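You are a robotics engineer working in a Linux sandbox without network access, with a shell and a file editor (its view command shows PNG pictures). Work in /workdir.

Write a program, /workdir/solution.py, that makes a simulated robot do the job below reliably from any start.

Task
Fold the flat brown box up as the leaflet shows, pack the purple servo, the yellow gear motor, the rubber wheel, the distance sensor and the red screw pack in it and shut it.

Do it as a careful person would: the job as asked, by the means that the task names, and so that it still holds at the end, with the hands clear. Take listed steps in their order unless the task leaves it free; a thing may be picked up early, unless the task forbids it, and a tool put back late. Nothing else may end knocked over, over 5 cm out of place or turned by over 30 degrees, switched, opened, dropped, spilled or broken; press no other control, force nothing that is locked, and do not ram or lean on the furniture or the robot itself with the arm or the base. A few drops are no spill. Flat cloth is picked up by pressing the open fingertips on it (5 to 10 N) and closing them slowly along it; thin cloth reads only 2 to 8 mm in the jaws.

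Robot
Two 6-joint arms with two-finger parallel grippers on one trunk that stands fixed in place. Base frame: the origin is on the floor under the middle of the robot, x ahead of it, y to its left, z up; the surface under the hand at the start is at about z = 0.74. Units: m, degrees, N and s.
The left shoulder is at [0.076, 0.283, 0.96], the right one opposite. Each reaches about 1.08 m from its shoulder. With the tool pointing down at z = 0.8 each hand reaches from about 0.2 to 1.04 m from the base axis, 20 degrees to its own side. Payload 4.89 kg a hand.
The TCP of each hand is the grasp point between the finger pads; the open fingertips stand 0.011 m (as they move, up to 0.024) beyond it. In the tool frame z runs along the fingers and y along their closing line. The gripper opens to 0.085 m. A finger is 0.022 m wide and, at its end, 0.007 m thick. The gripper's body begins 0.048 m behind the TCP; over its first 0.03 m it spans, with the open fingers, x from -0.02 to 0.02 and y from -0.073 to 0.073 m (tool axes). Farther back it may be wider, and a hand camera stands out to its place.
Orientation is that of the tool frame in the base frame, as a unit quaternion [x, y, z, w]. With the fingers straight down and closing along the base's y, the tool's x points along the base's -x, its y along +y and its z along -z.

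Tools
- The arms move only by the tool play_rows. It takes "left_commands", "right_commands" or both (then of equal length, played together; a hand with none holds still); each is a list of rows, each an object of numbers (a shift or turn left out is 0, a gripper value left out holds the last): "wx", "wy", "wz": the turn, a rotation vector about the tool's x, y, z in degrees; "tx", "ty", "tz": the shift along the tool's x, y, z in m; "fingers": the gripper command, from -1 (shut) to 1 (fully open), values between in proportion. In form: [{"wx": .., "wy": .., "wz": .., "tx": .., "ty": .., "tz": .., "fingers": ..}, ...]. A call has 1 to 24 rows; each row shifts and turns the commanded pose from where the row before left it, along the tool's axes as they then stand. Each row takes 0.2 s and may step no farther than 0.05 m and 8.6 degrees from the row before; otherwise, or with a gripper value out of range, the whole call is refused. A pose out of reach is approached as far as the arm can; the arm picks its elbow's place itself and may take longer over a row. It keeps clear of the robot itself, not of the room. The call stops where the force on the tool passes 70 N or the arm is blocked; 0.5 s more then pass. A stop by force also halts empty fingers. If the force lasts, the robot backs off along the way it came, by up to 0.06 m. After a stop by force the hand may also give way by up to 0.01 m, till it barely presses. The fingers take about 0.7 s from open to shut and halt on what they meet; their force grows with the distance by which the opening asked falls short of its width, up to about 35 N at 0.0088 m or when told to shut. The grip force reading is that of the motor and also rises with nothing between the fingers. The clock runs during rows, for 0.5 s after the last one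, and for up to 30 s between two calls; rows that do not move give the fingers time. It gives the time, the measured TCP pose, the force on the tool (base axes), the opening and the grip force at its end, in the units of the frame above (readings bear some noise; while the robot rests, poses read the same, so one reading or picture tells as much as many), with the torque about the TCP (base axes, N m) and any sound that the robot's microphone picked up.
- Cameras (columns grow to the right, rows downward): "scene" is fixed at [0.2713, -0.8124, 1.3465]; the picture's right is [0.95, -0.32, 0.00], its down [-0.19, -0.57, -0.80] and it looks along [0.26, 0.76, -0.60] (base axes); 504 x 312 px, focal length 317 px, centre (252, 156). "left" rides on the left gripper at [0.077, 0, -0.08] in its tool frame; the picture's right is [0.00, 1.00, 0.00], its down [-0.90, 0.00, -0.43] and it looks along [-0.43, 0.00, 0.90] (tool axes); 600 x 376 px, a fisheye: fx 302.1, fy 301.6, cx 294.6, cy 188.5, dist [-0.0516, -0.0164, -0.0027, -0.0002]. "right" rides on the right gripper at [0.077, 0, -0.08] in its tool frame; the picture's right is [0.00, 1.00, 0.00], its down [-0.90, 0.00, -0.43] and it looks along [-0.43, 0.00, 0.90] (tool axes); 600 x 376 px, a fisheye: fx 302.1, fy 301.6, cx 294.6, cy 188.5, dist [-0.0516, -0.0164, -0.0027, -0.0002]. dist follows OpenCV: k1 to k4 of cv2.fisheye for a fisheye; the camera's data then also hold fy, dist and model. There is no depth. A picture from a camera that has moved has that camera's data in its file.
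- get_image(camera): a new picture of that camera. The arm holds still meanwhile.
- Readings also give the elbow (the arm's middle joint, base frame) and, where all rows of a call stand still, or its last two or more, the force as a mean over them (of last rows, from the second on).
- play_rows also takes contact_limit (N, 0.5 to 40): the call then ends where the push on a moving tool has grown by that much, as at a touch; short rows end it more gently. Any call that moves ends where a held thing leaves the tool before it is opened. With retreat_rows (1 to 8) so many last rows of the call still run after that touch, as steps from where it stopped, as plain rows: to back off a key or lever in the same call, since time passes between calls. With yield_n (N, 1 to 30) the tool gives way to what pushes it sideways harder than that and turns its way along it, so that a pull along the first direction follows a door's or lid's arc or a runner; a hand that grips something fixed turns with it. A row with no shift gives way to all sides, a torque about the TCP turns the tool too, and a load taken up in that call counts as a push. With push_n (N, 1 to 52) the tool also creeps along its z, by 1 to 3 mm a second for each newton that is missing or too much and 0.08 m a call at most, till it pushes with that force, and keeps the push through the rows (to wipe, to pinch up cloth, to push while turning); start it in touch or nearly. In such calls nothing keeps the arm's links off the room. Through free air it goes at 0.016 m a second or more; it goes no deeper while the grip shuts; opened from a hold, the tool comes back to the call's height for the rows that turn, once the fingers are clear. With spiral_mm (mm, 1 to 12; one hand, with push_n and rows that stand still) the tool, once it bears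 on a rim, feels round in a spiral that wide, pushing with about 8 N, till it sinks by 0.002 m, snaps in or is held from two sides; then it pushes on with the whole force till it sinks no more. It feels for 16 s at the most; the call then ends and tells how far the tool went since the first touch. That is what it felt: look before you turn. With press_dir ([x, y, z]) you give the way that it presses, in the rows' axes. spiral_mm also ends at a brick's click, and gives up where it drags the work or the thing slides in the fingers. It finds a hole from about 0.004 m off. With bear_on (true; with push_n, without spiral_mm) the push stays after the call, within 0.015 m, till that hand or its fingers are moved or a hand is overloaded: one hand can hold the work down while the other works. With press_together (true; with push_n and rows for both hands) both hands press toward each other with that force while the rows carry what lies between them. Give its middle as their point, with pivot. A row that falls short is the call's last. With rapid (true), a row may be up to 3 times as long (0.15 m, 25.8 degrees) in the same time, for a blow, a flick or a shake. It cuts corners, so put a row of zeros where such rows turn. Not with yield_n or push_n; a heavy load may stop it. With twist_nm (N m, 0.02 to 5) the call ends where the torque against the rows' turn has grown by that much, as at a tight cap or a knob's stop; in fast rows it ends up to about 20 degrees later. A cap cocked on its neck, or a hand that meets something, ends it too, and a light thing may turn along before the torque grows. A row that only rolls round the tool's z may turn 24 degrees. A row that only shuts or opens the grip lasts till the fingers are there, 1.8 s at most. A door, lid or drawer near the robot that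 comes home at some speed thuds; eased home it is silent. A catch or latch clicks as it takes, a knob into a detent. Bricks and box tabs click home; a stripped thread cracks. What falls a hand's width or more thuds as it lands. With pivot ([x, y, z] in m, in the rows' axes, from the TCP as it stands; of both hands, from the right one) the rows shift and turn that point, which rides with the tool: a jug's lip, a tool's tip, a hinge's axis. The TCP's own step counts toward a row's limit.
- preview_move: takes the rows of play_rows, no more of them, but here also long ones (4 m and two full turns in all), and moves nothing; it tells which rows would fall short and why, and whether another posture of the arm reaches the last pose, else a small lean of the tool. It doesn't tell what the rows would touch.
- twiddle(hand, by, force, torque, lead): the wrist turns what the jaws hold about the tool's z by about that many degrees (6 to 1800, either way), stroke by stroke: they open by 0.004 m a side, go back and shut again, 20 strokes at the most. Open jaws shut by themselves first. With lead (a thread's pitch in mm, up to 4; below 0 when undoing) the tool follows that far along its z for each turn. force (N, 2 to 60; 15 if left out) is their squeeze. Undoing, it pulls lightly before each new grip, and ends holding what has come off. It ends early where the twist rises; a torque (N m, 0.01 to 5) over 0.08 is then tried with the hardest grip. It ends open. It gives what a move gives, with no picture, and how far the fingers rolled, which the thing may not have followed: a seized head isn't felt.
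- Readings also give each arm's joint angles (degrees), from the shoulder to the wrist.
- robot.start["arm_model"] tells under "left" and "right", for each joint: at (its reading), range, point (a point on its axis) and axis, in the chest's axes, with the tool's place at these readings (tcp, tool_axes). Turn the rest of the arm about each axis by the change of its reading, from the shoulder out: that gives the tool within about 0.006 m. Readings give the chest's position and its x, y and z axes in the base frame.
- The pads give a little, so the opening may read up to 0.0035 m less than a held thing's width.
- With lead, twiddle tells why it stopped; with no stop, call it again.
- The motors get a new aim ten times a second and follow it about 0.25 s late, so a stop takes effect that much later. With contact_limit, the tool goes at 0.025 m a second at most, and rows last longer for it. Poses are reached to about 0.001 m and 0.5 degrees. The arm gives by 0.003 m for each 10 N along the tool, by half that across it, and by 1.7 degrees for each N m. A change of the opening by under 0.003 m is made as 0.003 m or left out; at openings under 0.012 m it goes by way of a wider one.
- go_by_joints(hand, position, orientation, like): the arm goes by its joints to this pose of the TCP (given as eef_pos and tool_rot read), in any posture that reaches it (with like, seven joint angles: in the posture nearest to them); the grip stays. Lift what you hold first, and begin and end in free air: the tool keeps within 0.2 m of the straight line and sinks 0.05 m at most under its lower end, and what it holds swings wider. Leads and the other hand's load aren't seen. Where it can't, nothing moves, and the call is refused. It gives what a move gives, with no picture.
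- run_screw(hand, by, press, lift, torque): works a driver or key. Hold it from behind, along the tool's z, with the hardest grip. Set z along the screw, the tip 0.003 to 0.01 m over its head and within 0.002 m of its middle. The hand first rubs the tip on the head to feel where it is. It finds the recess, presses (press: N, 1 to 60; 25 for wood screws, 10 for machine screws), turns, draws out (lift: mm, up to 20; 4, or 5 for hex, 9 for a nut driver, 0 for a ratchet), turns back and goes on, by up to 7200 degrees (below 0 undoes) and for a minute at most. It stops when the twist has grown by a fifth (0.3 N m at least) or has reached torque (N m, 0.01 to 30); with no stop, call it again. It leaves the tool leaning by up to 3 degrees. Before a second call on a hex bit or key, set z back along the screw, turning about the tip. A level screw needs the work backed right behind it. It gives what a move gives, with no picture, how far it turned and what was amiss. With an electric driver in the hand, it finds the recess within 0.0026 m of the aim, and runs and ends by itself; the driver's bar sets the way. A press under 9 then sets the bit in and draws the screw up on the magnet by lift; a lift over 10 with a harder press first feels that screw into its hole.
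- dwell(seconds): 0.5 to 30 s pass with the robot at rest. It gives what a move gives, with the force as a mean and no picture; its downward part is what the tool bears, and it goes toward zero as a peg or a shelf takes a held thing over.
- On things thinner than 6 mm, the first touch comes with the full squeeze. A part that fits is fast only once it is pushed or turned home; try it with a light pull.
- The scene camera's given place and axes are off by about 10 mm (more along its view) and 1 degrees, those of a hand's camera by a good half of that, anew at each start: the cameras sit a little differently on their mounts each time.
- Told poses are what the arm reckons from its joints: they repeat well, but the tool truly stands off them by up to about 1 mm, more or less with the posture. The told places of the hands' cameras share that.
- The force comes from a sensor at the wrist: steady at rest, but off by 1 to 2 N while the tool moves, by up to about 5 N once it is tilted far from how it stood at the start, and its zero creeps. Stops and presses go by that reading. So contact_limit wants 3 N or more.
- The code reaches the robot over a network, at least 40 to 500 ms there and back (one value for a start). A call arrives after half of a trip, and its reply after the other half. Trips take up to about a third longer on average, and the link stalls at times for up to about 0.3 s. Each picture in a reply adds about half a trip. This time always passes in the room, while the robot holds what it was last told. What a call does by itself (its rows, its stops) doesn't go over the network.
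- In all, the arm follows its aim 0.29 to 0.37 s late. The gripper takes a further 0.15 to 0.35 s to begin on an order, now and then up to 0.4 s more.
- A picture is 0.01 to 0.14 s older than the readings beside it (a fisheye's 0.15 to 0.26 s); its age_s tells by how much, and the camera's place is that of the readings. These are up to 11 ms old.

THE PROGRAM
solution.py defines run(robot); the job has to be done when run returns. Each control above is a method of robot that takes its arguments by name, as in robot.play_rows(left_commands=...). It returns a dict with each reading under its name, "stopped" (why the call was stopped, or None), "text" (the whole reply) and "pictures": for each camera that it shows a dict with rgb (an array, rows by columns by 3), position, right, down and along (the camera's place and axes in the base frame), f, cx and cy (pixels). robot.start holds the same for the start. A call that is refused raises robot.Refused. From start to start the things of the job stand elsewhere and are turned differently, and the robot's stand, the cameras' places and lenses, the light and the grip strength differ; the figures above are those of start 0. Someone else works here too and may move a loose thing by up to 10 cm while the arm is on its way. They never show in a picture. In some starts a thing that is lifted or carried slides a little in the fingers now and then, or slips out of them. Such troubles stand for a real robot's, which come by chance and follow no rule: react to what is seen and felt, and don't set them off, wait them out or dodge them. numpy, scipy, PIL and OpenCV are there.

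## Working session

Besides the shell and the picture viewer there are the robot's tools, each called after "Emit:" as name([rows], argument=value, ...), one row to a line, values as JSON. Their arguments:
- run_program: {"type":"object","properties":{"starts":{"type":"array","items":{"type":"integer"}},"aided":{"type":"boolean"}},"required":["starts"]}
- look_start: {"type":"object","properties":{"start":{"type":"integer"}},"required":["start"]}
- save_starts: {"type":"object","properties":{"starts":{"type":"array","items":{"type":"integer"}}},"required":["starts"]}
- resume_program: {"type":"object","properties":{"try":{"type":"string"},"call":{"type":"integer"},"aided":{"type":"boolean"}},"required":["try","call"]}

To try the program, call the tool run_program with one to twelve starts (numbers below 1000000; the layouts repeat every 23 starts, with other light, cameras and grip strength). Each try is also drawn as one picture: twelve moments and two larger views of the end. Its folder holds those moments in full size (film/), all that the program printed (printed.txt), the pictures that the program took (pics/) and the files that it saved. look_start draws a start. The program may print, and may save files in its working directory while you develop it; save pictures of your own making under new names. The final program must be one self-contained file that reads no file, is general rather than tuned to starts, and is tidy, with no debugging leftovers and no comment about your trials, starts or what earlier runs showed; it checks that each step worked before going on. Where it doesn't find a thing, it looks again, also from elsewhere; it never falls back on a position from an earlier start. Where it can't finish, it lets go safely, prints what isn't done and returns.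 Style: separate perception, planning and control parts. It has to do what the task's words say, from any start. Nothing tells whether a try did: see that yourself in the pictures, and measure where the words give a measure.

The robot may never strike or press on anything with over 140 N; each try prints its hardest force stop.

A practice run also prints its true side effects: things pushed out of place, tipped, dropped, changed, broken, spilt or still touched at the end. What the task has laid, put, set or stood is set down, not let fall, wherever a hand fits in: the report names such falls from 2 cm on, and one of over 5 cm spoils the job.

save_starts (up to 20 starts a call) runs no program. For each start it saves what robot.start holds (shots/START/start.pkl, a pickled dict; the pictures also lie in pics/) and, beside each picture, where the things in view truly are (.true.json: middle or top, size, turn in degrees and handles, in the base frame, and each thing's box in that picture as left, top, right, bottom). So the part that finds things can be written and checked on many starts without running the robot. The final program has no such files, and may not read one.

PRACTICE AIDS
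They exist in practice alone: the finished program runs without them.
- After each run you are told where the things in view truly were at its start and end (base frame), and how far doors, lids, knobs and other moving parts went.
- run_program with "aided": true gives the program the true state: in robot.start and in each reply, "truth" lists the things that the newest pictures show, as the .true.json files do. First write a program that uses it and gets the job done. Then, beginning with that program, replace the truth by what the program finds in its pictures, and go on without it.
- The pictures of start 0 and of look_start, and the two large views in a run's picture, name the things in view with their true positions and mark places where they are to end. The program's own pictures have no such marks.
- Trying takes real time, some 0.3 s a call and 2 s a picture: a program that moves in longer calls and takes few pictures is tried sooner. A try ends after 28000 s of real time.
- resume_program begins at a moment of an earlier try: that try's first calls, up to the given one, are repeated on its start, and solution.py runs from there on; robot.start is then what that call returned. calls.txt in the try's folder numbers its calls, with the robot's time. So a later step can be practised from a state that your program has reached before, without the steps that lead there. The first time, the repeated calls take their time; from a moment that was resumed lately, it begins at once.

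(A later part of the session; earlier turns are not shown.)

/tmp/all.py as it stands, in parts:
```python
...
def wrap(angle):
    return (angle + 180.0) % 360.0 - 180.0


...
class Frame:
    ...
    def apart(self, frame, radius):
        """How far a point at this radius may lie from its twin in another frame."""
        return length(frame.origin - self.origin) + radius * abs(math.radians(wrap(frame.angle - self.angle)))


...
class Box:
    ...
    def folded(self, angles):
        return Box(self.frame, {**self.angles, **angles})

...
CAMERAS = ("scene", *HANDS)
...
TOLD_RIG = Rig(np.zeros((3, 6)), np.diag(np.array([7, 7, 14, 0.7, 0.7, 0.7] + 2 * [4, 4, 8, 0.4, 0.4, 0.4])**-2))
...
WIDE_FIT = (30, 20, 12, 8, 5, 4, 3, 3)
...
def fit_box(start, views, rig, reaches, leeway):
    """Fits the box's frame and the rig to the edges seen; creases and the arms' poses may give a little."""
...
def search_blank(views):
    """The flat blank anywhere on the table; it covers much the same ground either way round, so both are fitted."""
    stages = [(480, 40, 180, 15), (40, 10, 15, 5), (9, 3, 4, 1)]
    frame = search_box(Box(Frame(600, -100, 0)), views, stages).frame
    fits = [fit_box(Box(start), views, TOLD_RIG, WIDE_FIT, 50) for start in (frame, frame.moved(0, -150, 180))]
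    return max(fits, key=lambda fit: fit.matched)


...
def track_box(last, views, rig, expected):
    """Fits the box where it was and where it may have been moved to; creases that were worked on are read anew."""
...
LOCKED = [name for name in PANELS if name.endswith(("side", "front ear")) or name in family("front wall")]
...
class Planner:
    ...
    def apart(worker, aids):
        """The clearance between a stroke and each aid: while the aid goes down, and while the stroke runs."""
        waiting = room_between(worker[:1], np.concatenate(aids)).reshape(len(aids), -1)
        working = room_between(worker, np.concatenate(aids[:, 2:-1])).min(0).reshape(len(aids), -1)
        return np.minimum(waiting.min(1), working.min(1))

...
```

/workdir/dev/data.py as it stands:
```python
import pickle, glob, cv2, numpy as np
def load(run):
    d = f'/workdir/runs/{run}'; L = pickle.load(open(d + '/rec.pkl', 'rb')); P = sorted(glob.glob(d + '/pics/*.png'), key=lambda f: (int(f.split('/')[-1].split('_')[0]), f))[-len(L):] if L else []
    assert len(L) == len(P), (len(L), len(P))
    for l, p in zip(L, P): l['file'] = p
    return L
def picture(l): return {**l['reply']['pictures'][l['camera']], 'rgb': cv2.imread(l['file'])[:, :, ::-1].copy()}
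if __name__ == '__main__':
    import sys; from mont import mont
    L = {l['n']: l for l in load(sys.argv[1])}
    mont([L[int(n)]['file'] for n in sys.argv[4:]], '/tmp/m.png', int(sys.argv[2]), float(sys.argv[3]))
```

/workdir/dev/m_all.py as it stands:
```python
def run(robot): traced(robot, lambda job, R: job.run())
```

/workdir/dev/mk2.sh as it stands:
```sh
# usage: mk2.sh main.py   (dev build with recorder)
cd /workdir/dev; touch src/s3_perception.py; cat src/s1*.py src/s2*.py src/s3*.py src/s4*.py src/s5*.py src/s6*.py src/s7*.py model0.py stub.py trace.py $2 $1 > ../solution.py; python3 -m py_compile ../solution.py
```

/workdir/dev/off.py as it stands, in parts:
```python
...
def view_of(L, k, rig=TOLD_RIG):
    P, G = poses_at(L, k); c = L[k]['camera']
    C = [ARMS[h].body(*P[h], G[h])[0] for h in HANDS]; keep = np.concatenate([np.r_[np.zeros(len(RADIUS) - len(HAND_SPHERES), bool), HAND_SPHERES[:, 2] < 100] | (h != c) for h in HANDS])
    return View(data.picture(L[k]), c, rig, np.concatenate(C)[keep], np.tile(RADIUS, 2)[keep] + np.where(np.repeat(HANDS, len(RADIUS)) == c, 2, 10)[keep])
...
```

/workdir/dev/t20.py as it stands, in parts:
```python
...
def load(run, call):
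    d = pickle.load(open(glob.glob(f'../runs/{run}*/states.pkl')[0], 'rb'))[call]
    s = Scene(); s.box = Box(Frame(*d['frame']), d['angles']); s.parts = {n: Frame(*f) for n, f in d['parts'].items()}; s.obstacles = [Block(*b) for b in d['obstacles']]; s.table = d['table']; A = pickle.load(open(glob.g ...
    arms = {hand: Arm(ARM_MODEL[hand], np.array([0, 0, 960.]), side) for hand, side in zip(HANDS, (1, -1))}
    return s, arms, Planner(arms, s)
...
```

```bash
cd /workdir/dev; cat mont.py; P=../runs/089_start372/pics; python3 mont.py 3 0.9 12 $P/544_scene.png $P/545_left.png $P/546_right.png $P/549_scene.png $P/550_left.png $P/551_right.png $P/554_scene.png $P/555_left.png $P/556_right.png $P/559_scene.png $P/560_left.png $P/561_right.png; cat off.py | head -80; cat trace.py
```

```text
import sys
from PIL import Image, ImageDraw
def mont(files, out, cols=3, scale=1.0, rot=False):
    ims=[Image.open(f).convert('RGB') for f in files]
    if rot: ims=[i.rotate(180) for i in ims]
    ims=[i.resize((int(i.width*scale),int(i.height*scale)),Image.LANCZOS) for i in ims]
    w=max(i.width for i in ims);h=max(i.height for i in ims)
    W=Image.new('RGB',(w*min(cols,len(ims)),h*((len(ims)+cols-1)//cols)))
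    for k,i in enumerate(ims):
        W.paste(i,((k%cols)*w,(k//cols)*h)); ImageDraw.Draw(W).text(((k%cols)*w+3,(k//cols)*h+3),files[k].split('/')[-1],fill=(255,255,0))
    W.save(out)
if __name__=='__main__':
    mont(sys.argv[4:], '/tmp/m.png', int(sys.argv[1]), float(sys.argv[2]), sys.argv[3]=='r')
import glob, pickle, time, sys
_src = ''.join(open(f).read() for f in sorted(glob.glob('/workdir/dev/src/s*.py'))) + open('/workdir/dev/model0.py').read() + open('/workdir/dev/stub.py').read()
open('/tmp/all.py', 'w').write(_src); exec(compile(_src, '/tmp/all.py', 'exec'))
import data
np.set_printoptions(suppress=True, linewidth=200, precision=2)
ARMS = {h: Arm(ARM_MODEL[h], np.array([0, 0, 960.]), s) for h, s in zip(HANDS, (1, -1))}
CAM_R = np.array([[0, 1, 0], [-0.9027, 0, -0.4303], [-0.4303, 0, 0.9027]]).T
def tool_of(pic):
    R = np.column_stack([pic[k] for k in ('right', 'down', 'along')]) @ CAM_R.T
    return Pose(pic['position'] * 1000 - R @ [77, 0, -80 - TIP], R)
def poses_at(L, k):
    if 'poses' in L[k]: return {h: Pose(*p) for h, p in L[k]['poses'].items()}, L[k]['gaps']
    P = dict(PARK); n = L[k]['n']
    for l in L[max(k - 2, 0):k + 3]:
        if abs(l['n'] - n) <= 2 and l['camera'] != 'scene': P[l['camera']] = tool_of(l['reply']['pictures'][l['camera']])
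    return P, dict.fromkeys(HANDS, 0.)
def view_of(L, k, rig=TOLD_RIG):
    P, G = poses_at(L, k); c = L[k]['camera']
    C = [ARMS[h].body(*P[h], G[h])[0] for h in HANDS]; keep = np.concatenate([np.r_[np.zeros(len(RADIUS) - len(HAND_SPHERES), bool), HAND_SPHERES[:, 2] < 100] | (h != c) for h in HANDS])
    return View(data.picture(L[k]), c, rig, np.concatenate(C)[keep], np.tile(RADIUS, 2)[keep] + np.where(np.repeat(HANDS, len(RADIUS)) == c, 2, 10)[keep])
def truth_at(L, k0, k1):
    T = {}
    for l in L[k0:k1]: T.update({t['name']: t for t in l['reply']['truth']})
    return T
def err(F, G): return np.array([*G.local(F.origin)[:2], wrap(F.angle - G.angle)])
def draw(v, box=None, ev=False):
    im = np.uint8(np.clip(v.rgb * 200, 0, 255))[:, :, ::-1].copy()
    if ev: im[v.evidence > 0] = im[v.evidence > 0] // 2 + (0, 100, 0); im[v.evidence < 0] = im[v.evidence < 0] // 2 + (100, 0, 0); im[~v.clear] //= 3
    for n in PANELS if box else []:
        cv2.polylines(im, [np.int32(16 * v.project(box.points(n, rim(n))))], True, (0, 0, 255), 1, cv2.LINE_AA, 4)
    return im
def tile(ims, cols=3, out='/tmp/m.png', s=1):
    h = max(i.shape[0] for i in ims); w = max(i.shape[1] for i in ims); W = np.zeros((h * -(-len(ims) // cols), w * cols, 3), np.uint8)
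    for k, i in enumerate(ims): W[k // cols * h:, k % cols * w:][:i.shape[0], :i.shape[1]] = i
    cv2.imwrite(out, cv2.resize(W, None, fx=s, fy=s, interpolation=cv2.INTER_AREA))
RUNS = [f'054_start{s}' for s in (42, 32, 40, 35, 29)] + [f'053_start{s}' for s in (25, 41, 27)]

def survey(run):
    L = data.load(run); N = next((k for k in range(1, len(L)) if L[k]['camera'] == 'scene'), len(L))
    return [view_of(L, k) for k in range(N)], truth_at(L, 0, N)
# dev: recording and logging
import pickle, time, traceback
LOUD = False
np.set_printoptions(suppress=True, linewidth=200, precision=1)
def f0(v): return ','.join(f'{u:.0f}' for u in v)
def f1(v): return ','.join(f'{u:.1f}' for u in v)
def ab(n): return ''.join(w[0] for w in n.split())
class Recorder:
    def __init__(s, robot): s.r = robot; s.start = {'arm_model': ARM_MODEL, **robot.start}; s.Refused = robot.Refused; s.n = 0; s.log = []; s.label = ''; s.states = {}; s.T = {}; s.t = 0; s.job = None
    def play_rows(s, **kw):
        s.n += 1; r = s.r.play_rows(**kw); s.t = r['t']
        h = 'left' if 'left_commands' in kw else 'right'; b = s.job.scene.box
        F = b.frame if b else Frame(0, 0, 0); x = [l[:260] for l in r['text'].split('\n') if not l.startswith(('t:', 'left', 'right', 'chest', 'stops so', 'truth'))]
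        line = f"  {s.n} {h[0]} {len(kw[h + '_commands'])}r{'P' if 'push_n' in kw else ''} {f1(F.local(tip_pose(r, h).p))} F {f0(np.array(r[h + '_force']) @ F.R)} g{r[h + '_finger_gap'] * 1000:.1f} {' '.join(x)}"
        s.lines.append(line)
        if r["stopped"] and "changed by as" not in r["stopped"] and "held thing left" not in r["stopped"]: print(line[:50], r["stopped"][18:90])
        return r
    def get_image(s, camera):
        s.n += 1; r = s.r.get_image(camera=camera); [t.update(seen=s.n) for t in r.get('truth', [])]; s.T.update({t['name']: t for t in r.get('truth', [])})
        s.log.append(dict(n=s.n, camera=camera, label=s.label, poses={h: tuple(s.job.hands.pose(h)) for h in HANDS}, gaps={h: s.job.hands.gap(h) for h in HANDS}, reply={**r, 'pictures': {c: {k: v for k, v in p.items() if k != 'rgb'} for c, p in r['pictures'].items()}}))
        return r
    def note(s, text, loud=True):
        s.lines.append(text)
        if loud: print(text)
def wrap_method(cls, name, after):
    old = getattr(cls, name)
    def new(self, *a, **k):
        r = old(self, *a, **k); after(self, r, *a, **k); return r
    setattr(cls, name, new)
def instrument(R):
    def plan(job, r, task, failed):
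        R.label = ab(list(task.outcome)[-1]); h, st, aid = r; e = aid.legs[0][0]
        R.note(f" plan {R.label} {h[0]} at {f0(st.legs[0][0].p)} z{f1(st.legs[0][0].R[:, 2])} aid {f0(e.p[:2])} z{f1(e.R[:, 2])}", False)
    wrap_method(Job, 'plan', plan)
    def check(job, ok, task, slack):
        b = job.scene.box; A = truth_angles(R.T); R.states[R.n] = snapshot(job)
        R.note(f"#{R.n} {R.t:.0f}s {'' if ok else 'BAD '}" + ' '.join(f"{ab(n)}={b.angles[n]:.0f}" + (f"/{A[n]:.0f}" if n in A else '') for n in (['front wall', 'wall top', 'inner wall'] if 'wall top' in task.outcome else task.outcome)) + berr(job, R), LOUD or not ok)
    wrap_method(Job, 'check', check)
    def survey(job, r):
        s = job.scene; R.states[R.n] = snapshot(job); t = R.T.get('box leaflet')
        R.note(f"#{R.n} {R.t:.0f}s @{f0(s.box.frame.origin[:2])},{wrap(s.box.frame.angle):.0f}{berr(job, R)} leaf " + (f0(s.obstacles[0].centre - (leaflet_block(truth_part(t)).centre if t else 0)) if s.obstacles else 'NONE') + ('' if t else ' notruth') + ' ' + ' '.join(n.split()[-1][:3] + ' ' + ('NONE' if n not in s.parts else f0(perr(n, s.parts[n], R.T[n])) if n in R.T else '') for n in PARTS))
    wrap_method(Job, 'survey', survey)
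    wrap_method(Eyes, 'find_all', lambda e, ok, v: ok or R.note(f'#{R.n} not all: box {bool(e.scene.box)} leaf {len(e.scene.obstacles)} parts {len(e.scene.parts)}'))
    def find_box(e, d, v):
        F = truth_frame(R.T); bad = F and F.apart(e.scene.box.frame, 150) > 5
        R.note(f'#{R.n} box moved {d:.0f}{berr(R.job, R)}', d > 12 or bool(bad))
    wrap_method(Eyes, 'find_box', find_box)
    def watch_part(e, ok, n, h, like):
        E = perr(n, e.scene.parts[n], R.T[n]) if ok and n in R.T else [0]
        R.note(f'#{R.n} see {n} ' + (f1(E) if ok else 'NONE'), not ok or np.abs(E).max() > 5)
    wrap_method(Eyes, 'watch_part', watch_part)
    wrap_method(Job, 'drag', lambda job, r, hand, st, shift: R.note(f"#{R.n} drag {hand} {f0(shift)}"))
    def place(job, r, name, hand, grasp, slot):
        F = truth_frame(R.T) or job.scene.box.frame; t = R.T.get(name); R.states[R.n] = snapshot(job)
        R.note(f"#{R.n} {R.t:.0f}s {name.split()[-1]} {hand[0]} " + (f"off {f0(F.local(np.array(t['centre']) * 1000)[:2] - slot[:2])} z{t['foot_top_z'][0] * 1000 - TABLE:.0f} yaw {wrap(t['yaw'] - F.angle - slot[2]):.0f} tilt {t['tilt']}" if t else f0(F.local(job.scene.parts[name].origin)[:2] - slot[:2])), LOUD)
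    wrap_method(Job, 'place', place)
    wrap_method(Hands, 'lever', lambda H, sl, *a: sl and R.note(f'#{R.n} slip'))
    old = Trouble.__init__
    Trouble.__init__ = lambda s, *a: (old(s, *a), R.note(f"#{R.n} TROUBLE {a[0]}"))[0]
def traced(robot, main):
    R = Recorder(robot); R.lines = []; instrument(R); R.job = job = Job(R); t0 = time.time()
    try: main(job, R)
    except Exception: print(traceback.format_exc()[-900:])
    finally:
        print(f'calls {R.n} sim {R.t:.0f}s real {time.time() - t0:.0f}s cpu {time.process_time():.0f}s')
        open('log.txt', 'w').write('\n'.join(R.lines)); pickle.dump(R.log, open('rec.pkl', 'wb')); pickle.dump(R.states, open('states.pkl', 'wb'))
def snapshot(job):
    s = job.scene; fr = lambda F: (*F.origin[:2], F.angle, F.origin[2] - TABLE)
    return dict(frame=fr(s.box.frame), angles=dict(s.box.angles), parts={n: fr(F) for n, F in s.parts.items()}, obstacles=[tuple(b) for b in s.obstacles], table=s.table, home=fr(s.home), rig=tuple(job.eyes.rig))
def restore(job, d):
    s = job.scene; s.box = Box(Frame(*d['frame']), d['angles']); s.parts = {n: Frame(*f) for n, f in d['parts'].items()}; s.obstacles = [Block(*b) for b in d['obstacles']]; s.table = d['table']; s.home = Frame(*d.get('home', d['frame'])); job.eyes.rig = Rig(*d['rig'])
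def perr(n, F, t):
    G = truth_part(t); a = wrap(F.angle - G.angle); return [*G.local(F.origin)[:2], 0 if 'wheel' in n else (a + 90) % 180 - 90 if n[0] in 'dr' else a]
def berr(job, R):
    F = truth_frame(R.T); b = job.scene.box
    return f" e{f1([*F.local(b.frame.origin)[:2], wrap(b.frame.angle - F.angle)])}" if F else ''
def show(job, R, h, tag='', keys=None, cam='scene'):
    R.get_image(camera=cam); A = truth_angles(R.T); F = job.scene.box.frame
    print(tag, f1(F.local(job.hands.pose(h).p)), 'F', f0(job.hands.force(h) @ F.R), f"g{job.hands.gap(h):.1f}/{job.hands.reading[h + '_grasp_force']:.0f}N", *[f'{ab(n)}={v:.0f}' for n, v in A.items() if not keys or ab(n) in keys.split()])
_instr = instrument
def instrument(R):
    _instr(R)
    def slide(job, r, name, hand, st):
        t = R.T.get(name); R.note(f"#{R.n} slide {name} {hand} z{f1(st.legs[0][0].R[:, 2])} by {length(st.legs[1][0].p - st.legs[0][0].p):.0f} now " + (f"{f0(np.array(t['centre']) * 1000)} yaw {t['yaw']} tilt {t['tilt']}" if t else ''))
    wrap_method(Job, 'slide', slide)
```

View /tmp/m.png

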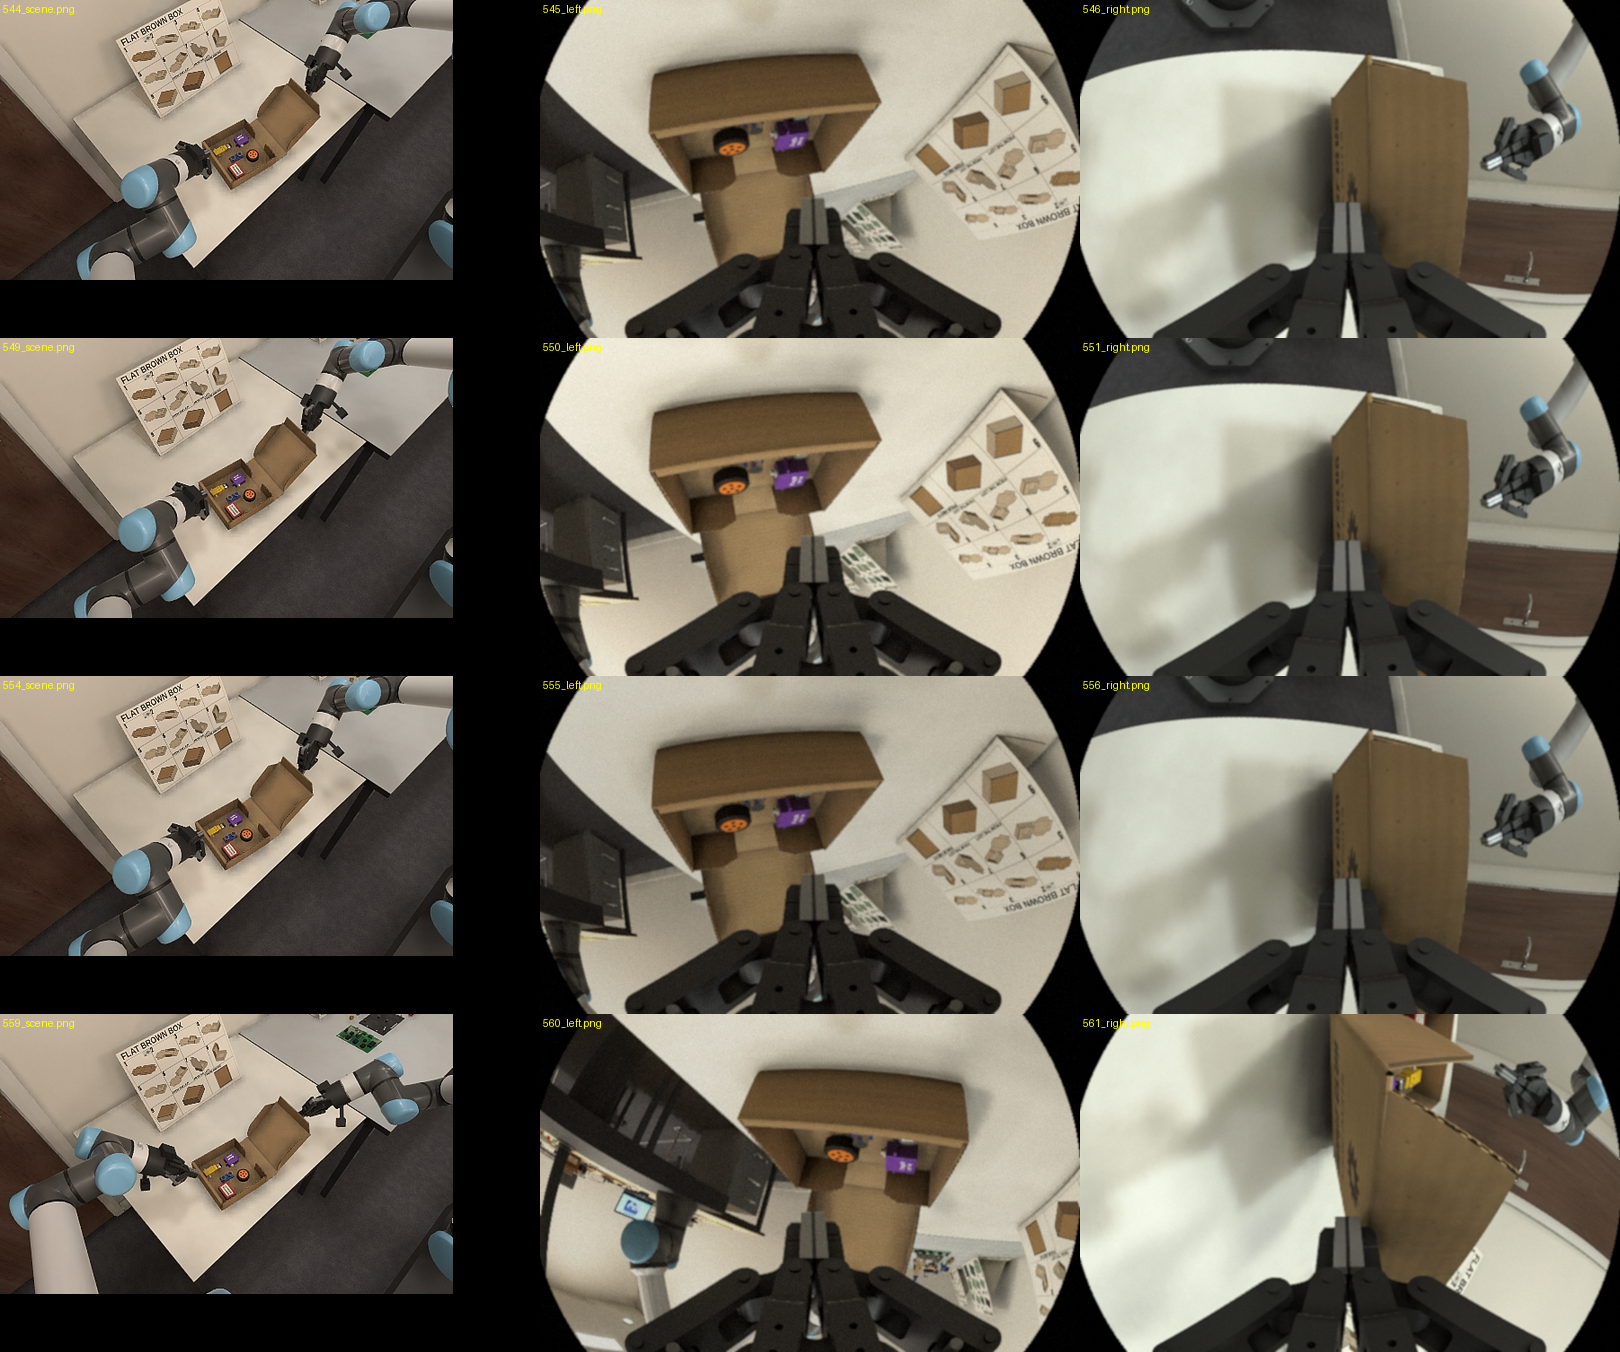

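```bash
cd /workdir/dev; sh mk2.sh m_all.py; cat data.py; cat stub.py | head -60
```

```text
import pickle, glob, cv2, numpy as np
def load(run):
    d = f'/workdir/runs/{run}'; L = pickle.load(open(d + '/rec.pkl', 'rb')); P = sorted(glob.glob(d + '/pics/*.png'), key=lambda f: (int(f.split('/')[-1].split('_')[0]), f))[-len(L):] if L else []
    assert len(L) == len(P), (len(L), len(P))
    for l, p in zip(L, P): l['file'] = p
    return L
def picture(l): return {**l['reply']['pictures'][l['camera']], 'rgb': cv2.imread(l['file'])[:, :, ::-1].copy()}
if __name__ == '__main__':
    import sys; from mont import mont
    L = {l['n']: l for l in load(sys.argv[1])}
    mont([L[int(n)]['file'] for n in sys.argv[4:]], '/tmp/m.png', int(sys.argv[2]), float(sys.argv[3]))
# dev: truth-fed eyes
from scipy.optimize import least_squares
def short(n):
    n = n[15:].replace('left', 'far').replace('right', 'near').replace('lid wing', 'wing').replace('lid flap', 'flap')
    return n
def leaflet_block(F):
    return Block(F.point([0, -96.5 + 67.4, 132.5]), F.R @ turn(X, 63), np.array([210, 148.5, 2.]))
def truth_frame(T):
    P, Q = [], []
    for n, t in T.items():
        if n == 'flat brown box': P.append((0, 0)); Q.append(t['centre'][:2])
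        if short(n) in ('far side', 'near side', 'front wall', 'back wall'): P.append(PANELS[short(n)].hinge); Q.append(t['pivot'][:2])
    if 'flat brown box' not in T: return None
    yaw = T['flat brown box']['yaw']; P = np.array(P, float); Q = np.array(Q) * 1000
    f = lambda x: np.r_[(P @ turn(Z, x[2])[:2, :2].T + x[:2] - Q).ravel(), wrap(x[2] + 180 - yaw)]
    x = least_squares(f, [*Q[0], yaw - 180]).x
    return Frame(x[0], x[1], wrap(x[2]))
def truth_angles(T):
    A = {short(n): t['now'] for n, t in T.items() if n.startswith('flat') and 'now' in t}
    f, l, F = T.get('flat brown box lid flap'), T.get('flat brown box lid'), truth_frame(T)
    if f and F and f.get('seen', 0) > (l or {}).get('seen', -1):
        w = T.get('flat brown box back wall'); fresh = w and w.get('seen', 0) >= f.get('seen', 0) - 3
        def res(x):
            B = Box(F).folded({'back wall': x[0], 'lid': x[1]})
            return np.r_[B.points('flap', [0, -302.7, 1.5])[0] - np.array(f['pivot']) * 1000, (1 if fresh else .01) * (x[0] - A.get('back wall', 0))]
        A['back wall'], A['lid'] = least_squares(res, [A.get('back wall', 0), 30]).x
    return A
def truth_part(t): return Frame(t['centre'][0] * 1000, t['centre'][1] * 1000, t['yaw'], t['foot_top_z'][0] * 1000 - TABLE)
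```

Emit:
run_program(starts=[372], aided=true)

```text
start 372: the program ran to its end; ended at 1142 s after 572 calls; force stops 1, the hardest at 70 N; side effects: none; picture: runs/090_start372/film.png
truly, at the start (base frame, m): flat brown box middle [0.739, -0.155, 0.741], turned 168.0 degrees; purple servo middle [0.604, 0.093, 0.75], turned -44.0 degrees; flat brown box inside top [0.738, -0.157, 0.743], turned 168.0 degrees; yellow gear motor middle [0.983, -0.015, 0.749], turned 12.0 degrees; rubber wheel middle [0.709, 0.099, 0.749], turned -69.0 degrees; distance sensor middle [0.938, -0.116, 0.749], turned -22.0 degrees; red screw pack middle [0.782, 0.117, 0.749], turned -59.0 degrees; flat brown box back wall middle [0.714, -0.266, 0.741], turned to -0.0 degrees (shut 90.0, open 0.0); flat brown box lid middle [0.691, -0.371, 0.741], turned to 0.0 degrees (shut 90.0, open 0.0); flat brown box right back ear middle [0.604, -0.241, 0.741], turned to 0.0 degrees (shut 90.0, open 0.0); flat brown box right lid wing middle [0.59, -0.352, 0.741], turned to 0.0 degrees (shut 90.0, open 0.0); flat brown box left back ear middle [0.825, -0.289, 0.741], turned to 0.0 degrees (shut 90.0, open 0.0); flat brown box left lid wing middle [0.791, -0.396, 0.741], turned to 0.0 degrees (shut 90.0, open 0.0); flat brown box right side middle [0.628, -0.131, 0.741], turned to -0.0 degrees (shut 90.0, open 0.0); flat brown box lid flap middle [0.669, -0.472, 0.741], turned to 0.0 degrees (shut 90.0, open 0.0); flat brown box left side middle [0.849, -0.179, 0.741], turned to -0.0 degrees (shut 90.0, open 0.0)
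truly, at the end (base frame, m): 
truly, parts that move: flat brown box back wall turns from 90 (shut) to 0 (open) degrees: -0 at the start, -0.2 to 90.5 on the way, 90.3 at the end; flat brown box lid turns from 90 (shut) to 0 (open) degrees: 0 at the start, -0.2 to 91.4 on the way, 91.4 at the end; flat brown box right back ear turns from 90 (shut) to 0 (open) degrees: 0 at the start, -73.4 to 167.2 on the way, 89.8 at the end; flat brown box right lid wing turns from 90 (shut) to 0 (open) degrees: 0 at the start, 0 to 172 on the way, 90 at the end; flat brown box left back ear turns from 90 (shut) to 0 (open) degrees: 0 at the start, -36.4 to 170 on the way, 89.9 at the end; flat brown box left lid wing turns from 90 (shut) to 0 (open) degrees: 0 at the start, 0 to 172 on the way, 91.4 at the end; flat brown box right side turns from 90 (shut) to 0 (open) degrees: -0 at the start, -0 to 160.5 on the way, 89.4 at the end; flat brown box lid flap turns from 90 (shut) to 0 (open) degrees: 0 at the start, 0 to 134.9 on the way, 88.9 at the end
#33 box moved 2 e7.2,3.6,0.1
#33 59s @740,-154,-12 e1.4,1.0,0.1 leaf 1074,-268,872 notruth ser -2,1,2 mot 5,2,2 whe -2,1,0 sen 3,3,1 pac -2,2,0
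#96 drag left -25,-0,0
  109 l 23r 56.9,102.1,19.9 F -1,-0,0 g0.0 stopped (right hand): the force on the tool passed its limit at 70 N (the readin
#109 TROUBLE the left hand is blocked
#120 box moved 18 e2.1,0.3,0.0
#475 see yellow gear motor 12.7,1.0,-2.0
#562 box moved 17 e1.4,0.1,0.1
The box is folded, packed and shut.
calls 572 sim 1142s real 972s cpu 62s
```

```bash
cd /workdir/dev; ./lg 090_start372 92 122 300; grep -E '^ plan|^#' ../runs/090_start372/log.txt | tail -32; cat ../runs/089_start372/pics/545_left.json; ls ../runs/089_start372/pics | grep png | tr '\n' ' '
```

```text
  92 l 1r -89.8,0.7,28.4 F -0,1,0 g40.0 
  93 l 6r -89.6,0.6,129.9 F -0,-0,-0 g40.0 
#96 box moved 2 e1.2,1.5,0.2
#96 drag left -25,-0,0
  97 l 15r 147.0,93.2,130.3 F -1,0,0 g40.0 
  98 r 15r 0.3,-24.0,132.6 F -1,-0,1 g0.0 
  99 l 1r 147.1,93.0,130.4 F -1,0,0 g0.0 
#102 box moved 1 e0.8,0.5,0.1
  103 r 4r 0.9,-25.0,62.2 F -1,0,1 g0.0 
  104 r 7r 0.9,-25.1,13.8 F -1,0,1 g0.0 
  105 r 10rP 1.1,-25.0,8.1 F -10,-2,44 g0.0 
  106 r 4rP 1.2,-25.0,8.3 F 0,1,44 g0.0 
  107 l 4r 147.2,92.4,61.9 F -1,-0,-0 g0.0 
  108 l 8r 147.5,92.2,13.6 F -1,-0,0 g0.0 
  109 l 23r 56.9,102.1,19.9 F -1,-0,0 g0.0 stopped in row 21 (right hand): the force on the tool passed its limit at 70 N (the readings are from after the stop); the commanded pose is now the measured one
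#109 TROUBLE the left hand is blocked
  110 l 24r 147.1,96.3,131.8 F -0,-0,-0 g0.0 
  111 r 12r -0.4,-22.4,132.7 F -1,0,0 g0.0 
  113 l 16r -357.1,280.0,331.0 F 0,-0,-0 g0.0 
  114 r 12r -231.8,-308.3,329.4 F 0,0,0 g0.0 
  117 l 6r -205.3,230.2,329.7 F -1,0,1 g0.0 
  118 r 6r -124.3,-140.4,330.7 F 0,-0,-0 g0.0 
#120 box moved 18 e2.1,0.3,0.0
  121 l 6r -74.8,400.2,330.9 F -1,-0,0 g0.0 
  122 r 5r 29.2,-89.9,330.4 F -0,-0,-0 g0.0 
#417 box moved 4 e-0.8,1.5,0.0
#417 813s l=17/20 e-0.8,1.5,0.0
#422 box moved 0 e-0.6,1.5,-0.1
 plan l r at 0,-350,25 z0.0,0.8,-0.6 aid 0,0 z-0.0,-0.6,-0.8
#438 box moved 2 e0.2,2.1,-0.6
#438 858s bw=35/-0 l=29/29 e0.2,2.1,-0.6
#443 see purple servo 1.0,0.2,-1.0
#452 box moved 2 e2.3,0.5,-0.1
#458 see purple servo -2.9,-2.1,-0.5
#458 906s servo r off -2,2 z3 yaw -1 tilt 0
#462 see yellow gear motor 1.3,-0.4,0.0
#470 box moved 6 e2.3,-0.2,0.1
#475 see yellow gear motor 12.7,1.0,-2.0
#475 936s motor r off 2,-1 z3 yaw -0 tilt 0
#479 see rubber wheel -0.4,1.0,0.0
#487 box moved 3 e1.4,-1.7,-0.2
#493 see rubber wheel -0.1,-0.2,0.0
#493 974s wheel l off 0,-2 z3 yaw -158 tilt 0
#498 see distance sensor 3.0,0.2,-0.5
#506 box moved 3 e2.1,0.0,0.0
#512 see distance sensor 1.1,1.3,-0.5
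#512 1014s sensor r off 3,3 z3 yaw 180 tilt 0
#516 see red screw pack -1.8,-0.5,-1.0
#526 box moved 1 e1.3,0.7,-0.0
#531 see red screw pack -1.4,0.8,0.5
#531 1059s pack l off 3,-1 z3 yaw -1 tilt 0
#538 box moved 3 e1.5,0.9,0.1
 plan l r at -0,-238,32 z0.3,0.7,-0.6 aid 0,122 z-0.3,-0.7,-0.7
#549 box moved 5 e1.4,0.3,0.1
#562 box moved 17 e1.4,0.1,0.1
#562 1121s bw=91/90 l=92/91 e1.4,0.1,0.1
#567 box moved 2 e2.2,1.3,-0.1
{"position": [0.7139, 0.0726, 0.8842], "right": [0.9692, 0.0515, 0.241], "down": [-0.2136, -0.3125, 0.9256], "along": [0.1228, -0.9485, -0.2919], "f": 302.1, "cx": 294.6, "cy": 188.5, "fy": 301.6, "dist": [-0.0516, -0.0164, -0.0027, -0.0002], "model": "fisheye", "age_s": 0.183}000_left.png 000_right.png 000_scene.png 006_scene.png 010_left.png 011_right.png 014_left.png 015_right.png 019_left.png 023_left.png 027_left.png 031_right.png 034_right.png 038_right.png 042_scene.png 043_left.png 044_right.png 050_scene.png 051_left.png 052_right.png 074_scene.png 075_left.png 076_right.png 080_scene.png 081_left.png 082_right.png 102_scene.png 103_left.png 104_right.png 109_scene.png 110_left.png 111_right.png 119_scene.png 120_left.png 121_right.png 126_scene.png 127_left.png 128_right.png 142_scene.png 143_left.png 144_right.png 149_scene.png 150_left.png 151_right.png 164_scene.png 165_left.png 166_right.png 169_scene.png 170_left.png 171_right.png 184_scene.png 185_left.png 186_right.png 189_scene.png 190_left.png 191_right.png 204_scene.png 205_left.png 206_right.png 209_scene.png 210_left.png 211_right.png 228_scene.png 229_left.png 230_right.png 233_scene.png 234_left.png 235_right.png 252_scene.png 253_left.png 254_right.png 258_scene.png 259_left.png 260_right.png 289_scene.png 290_left.png 291_right.png 295_scene.png 296_left.png 297_right.png 310_scene.png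 311_left.png 312_right.png 315_scene.png 316_left.png 317_right.png 329_scene.png 330_left.png 331_right.png 334_scene.png 335_left.png 336_right.png 354_scene.png 355_left.png 356_right.png 359_scene.png 360_left.png 361_right.png 379_scene.png 380_left.png 381_right.png 384_scene.png 385_left.png 386_right.png 404_scene.png 405_left.png 406_right.png 409_scene.png 410_left.png 411_right.png 424_scene.png 425_left.png 426_right.png 429_scene.png 430_left.png 431_right.png 445_scene.png 446_left.png 447_right.png 452_right.png 459_scene.png 460_left.png 461_right.png 467_right.png 470_right.png 476_scene.png 477_left.png 478_right.png 483_right.png 487_left.png 494_scene.png 495_left.png 496_right.png 502_left.png 507_right.png 513_scene.png 514_left.png 515_right.png 521_right.png 525_left.png 531_scene.png 532_left.png 533_right.png 539_left.png 544_scene.png 545_left.png 546_right.png 549_scene.png 550_left.png 551_right.png 554_scene.png 555_left.png 556_right.png 559_scene.png 560_left.png 561_right.png 562_scene.png 565_left.png 566_right.png 569_left.png 570_right.png 573_scene.png 574_left.png 575_right.png 584_scene.png 585_left.png 586_right.png 597_scene.png 598_left.png 599_right.png 602_scene.png 603_left.png 604_right.png 612_scene.png 615_left.png 616_right.png 619_left.png 620_right.png 623_scene.png 624_left.png 625_right.png 634_scene.png 637_left.png 638_right.png 641_left.png 642_right.png 
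```

```bash
cd /workdir/dev; cat > raw.py <<'EOF'
# offline views from an unrecorded run (pictures and their json only)
from off import *
import json
def load_raw(run):
    fs = sorted(glob.glob(f'/workdir/runs/{run}/pics/*.png'), key=lambda f: (int(f.split('/')[-1].split('_')[0]), f))
    L = []
    for f in fs:
        n, c = f.split('/')[-1][:-4].split('_'); j = json.load(open(f[:-4] + '.json'))
        j = {k: np.array(v) if isinstance(v, list) and k != 'dist' else v for k, v in j.items()}
        L.append(dict(n=int(n), camera=c, file=f, reply={'pictures': {c: j}}))
    return L[3:]
def triples(L): return [k for k in range(len(L) - 2) if [l['camera'] for l in L[k:k + 3]] == list(CAMERAS) and L[k + 2]['n'] - L[k]['n'] == 2]
def fs(F): return f'{F.origin[0]:.1f},{F.origin[1]:.1f},{wrap(F.angle):.1f}'
EOF
cat > t60.py <<'EOF'
from raw import *
L = load_raw('089_start372'); T = triples(L); print([L[k]['n'] for k in T])
V = [view_of(L, k) for k in range(T[0] + 3)]
fit = search_blank(V); box, rig, _ = fit_box(fit.box, V, TOLD_RIG, WIDE_FIT, 50); print(fs(box.frame)); print(rig.mounts)
pickle.dump(tuple(rig), open('/tmp/rig372.pkl', 'wb'))
EOF
export OMP_NUM_THREADS=1; python3 t60.py; P=../runs/089_start372/pics; python3 mont.py 4 0.7 12 $P/{074,080,102,109,119,126,142,149,164,169,184,189,204,209,228,233,252,258,289,295,310,315,329,334,354,359,379,384,404,409,424,429}_scene.png
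```

```text
[42, 50, 74, 80, 102, 109, 119, 126, 142, 149, 164, 169, 184, 189, 204, 209, 228, 233, 252, 258, 289, 295, 310, 315, 329, 334, 354, 359, 379, 384, 404, 409, 424, 429, 445, 459, 476, 494, 513, 531, 544, 549, 554, 559, 573, 584, 597, 602, 623]
740.1,-154.1,-12.3
[[  5.62   0.97 -12.22  -0.57  -0.21   0.28]
 [  0.09   0.11 -15.21  -0.58  -0.79   0.24]
 [ -1.29  -1.89  -7.28  -0.69   0.57  -0.04]]
```

View /tmp/m.png

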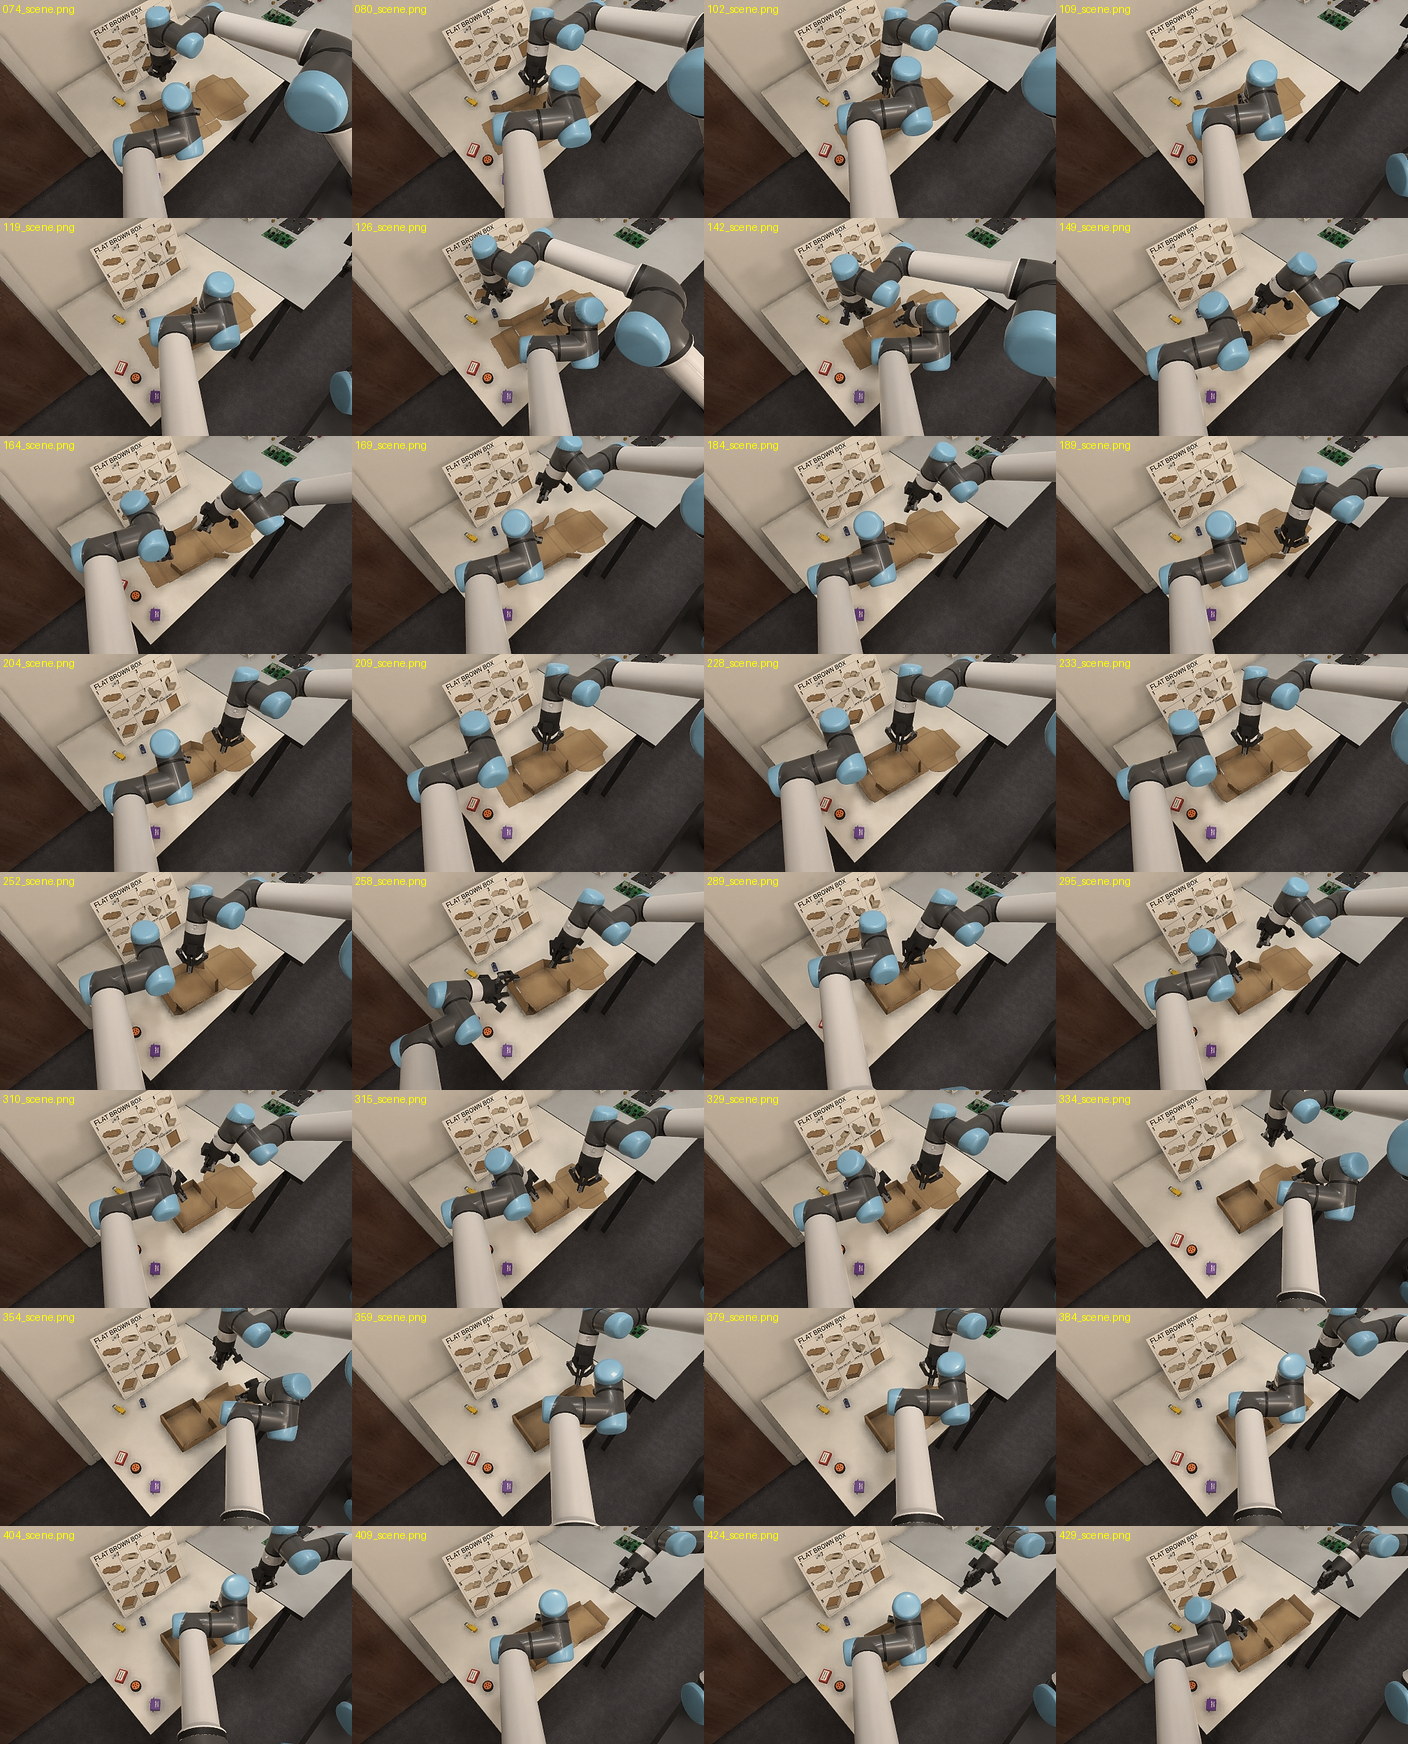

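```bash
cd /workdir/dev; cat > t61.py <<'EOF'
from raw import *
L = load_raw('089_start372'); T = triples(L)
V = [view_of(L, k) for k in range(T[0] + 3)]
fit = search_blank(V); box, rig, _ = fit_box(fit.box, V, TOLD_RIG, WIDE_FIT, 50)
lk = {**dict.fromkeys(LOCKED, 90)}
EX = {74: {'far side': 82}, 102: {'near side': 82}, 142: {'far front ear': 75}, 164: {'near front ear': 75}, 184: {'far back ear': 52}, 204: {'near back ear': 52}, 228: {'front wall': 7, 'wall top': 69}, 252: {'front wall': 48}, 289: lk, 310: {'far back ear': 88}, 329: {'near back ear': 88}, 354: {'far wing': 91}, 379: {'near wing': 91}, 404: {'flap': 51}, 424: {'lid': 16}, 445: {'back wall': 40, 'lid': 33}}
S = {}
for k in T[1:]:
    n = L[k]['n']
    if n > 580: break
    V = [view_of(L, j, rig) for j in range(k, k + 3)]
    S[n] = (k, (*box.frame.origin[:2], box.frame.angle), dict(box.angles), tuple(rig))
    last = box; box, rig, m = track_box(box, V, rig, EX.get(n, {}))
    print(n, fs(box.frame), f'moved {last.frame.apart(box.frame, 200):.0f} m{m}', {a: box.angles[a] for a in box.angles if box.angles[a] != last.angles[a]})
    if n == 289: box = box.folded(dict.fromkeys(LOCKED, 90.))
pickle.dump(S, open('/tmp/S372.pkl', 'wb'))
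print(rig.mounts)
EOF
export OMP_NUM_THREADS=1; python3 t61.py
```

```text
50 739.8,-154.2,-12.3 moved 0 m390 {}
74 737.4,-153.1,-12.3 moved 3 m396 {'far side': np.float64(82.0), 'far front ear': np.float64(-33.0), 'far back ear': np.float64(-35.0)}
80 738.1,-153.1,-12.4 moved 1 m319 {}
102 735.2,-153.5,-12.4 moved 3 m336 {'near side': np.float64(82.0), 'near front ear': np.float64(-36.0), 'near back ear': np.float64(-37.0)}
109 735.1,-153.0,-12.4 moved 1 m325 {}
119 726.9,-192.0,-12.2 moved 41 m330 {}
126 726.2,-192.4,-12.2 moved 1 m397 {}
142 723.8,-189.8,-11.5 moved 6 m337 {'far front ear': np.float64(74.0)}
149 723.3,-190.4,-11.4 moved 1 m317 {}
164 721.5,-190.1,-11.4 moved 2 m389 {'near front ear': np.float64(75.0)}
169 721.5,-190.2,-11.5 moved 0 m377 {}
184 719.6,-188.5,-11.2 moved 3 m378 {'far back ear': np.float64(54.0)}
189 720.1,-188.8,-11.2 moved 1 m294 {}
204 717.7,-187.2,-10.8 moved 4 m355 {'near back ear': np.float64(55.0)}
209 717.7,-187.5,-10.7 moved 1 m304 {}
228 714.7,-187.9,-10.7 moved 3 m289 {'wall top': np.float64(69.0)}
233 714.5,-188.0,-10.6 moved 0 m295 {}
252 712.1,-188.8,-10.5 moved 3 m270 {'front wall': np.float64(40.0), 'wall top': np.float64(60.0)}
258 711.7,-189.1,-10.5 moved 1 m360 {}
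289 709.5,-188.0,-10.4 moved 3 m354 {'front wall': np.float64(87.0), 'wall top': np.float64(81.0), 'inner wall': np.float64(96.0), 'far side': np.float64(88.0), 'far front ear': np.float64(90.0), 'far back ear': np.float64(55.0), 'near side': np.float64(88.0), 'near front ear': np.float64(88.0), 'near back ear': np.float64(56.0)}
295 709.1,-187.5,-10.5 moved 1 m430 {}
310 706.9,-186.6,-10.2 moved 3 m410 {'far back ear': np.float64(89.0)}
315 707.2,-186.6,-10.3 moved 0 m399 {}
329 704.6,-185.4,-10.0 moved 4 m386 {'near back ear': np.float64(88.0)}
334 704.8,-184.2,-10.0 moved 1 m422 {}
354 704.2,-182.1,-10.4 moved 3 m427 {'far wing': np.float64(90.0)}
359 704.5,-182.6,-10.4 moved 1 m373 {}
379 703.0,-182.4,-10.4 moved 2 m355 {'near wing': np.float64(88.0)}
384 702.5,-181.8,-10.5 moved 1 m251 {}
404 700.5,-178.7,-10.5 moved 4 m245 {'flap': np.float64(49.0)}
409 698.9,-179.2,-10.0 moved 3 m456 {}
424 697.1,-177.2,-10.3 moved 4 m396 {'lid': np.float64(17.0), 'flap': np.float64(52.0), 'far wing': np.float64(91.0), 'near wing': np.float64(94.0)}
429 696.7,-176.7,-10.2 moved 1 m452 {}
445 695.2,-175.7,-10.4 moved 2 m301 {'back wall': np.float64(35.0), 'lid': np.float64(29.0), 'flap': np.float64(42.0), 'near wing': np.float64(89.0)}
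459 696.6,-176.7,-10.4 moved 2 m363 {}
476 700.2,-176.8,-10.8 moved 5 m428 {}
494 700.6,-177.2,-11.7 moved 4 m297 {}
513 701.3,-176.4,-11.4 moved 2 m376 {}
531 700.7,-175.6,-11.4 moved 1 m328 {}
544 702.3,-163.2,-10.4 moved 16 m235 {}
549 704.1,-150.5,-9.6 moved 16 m237 {}
554 706.0,-138.0,-8.9 moved 15 m231 {}
559 708.8,-125.5,-8.7 moved 13 m362 {}
573 709.9,-121.4,-7.5 moved 8 m298 {}
[[  3.96  -1.24 -11.23  -0.69  -0.08   0.31]
 [ -0.76   1.57 -14.23  -0.55  -0.77   0.39]
 [ -1.61  -0.71  -6.41  -0.53   0.63   0.12]]
```

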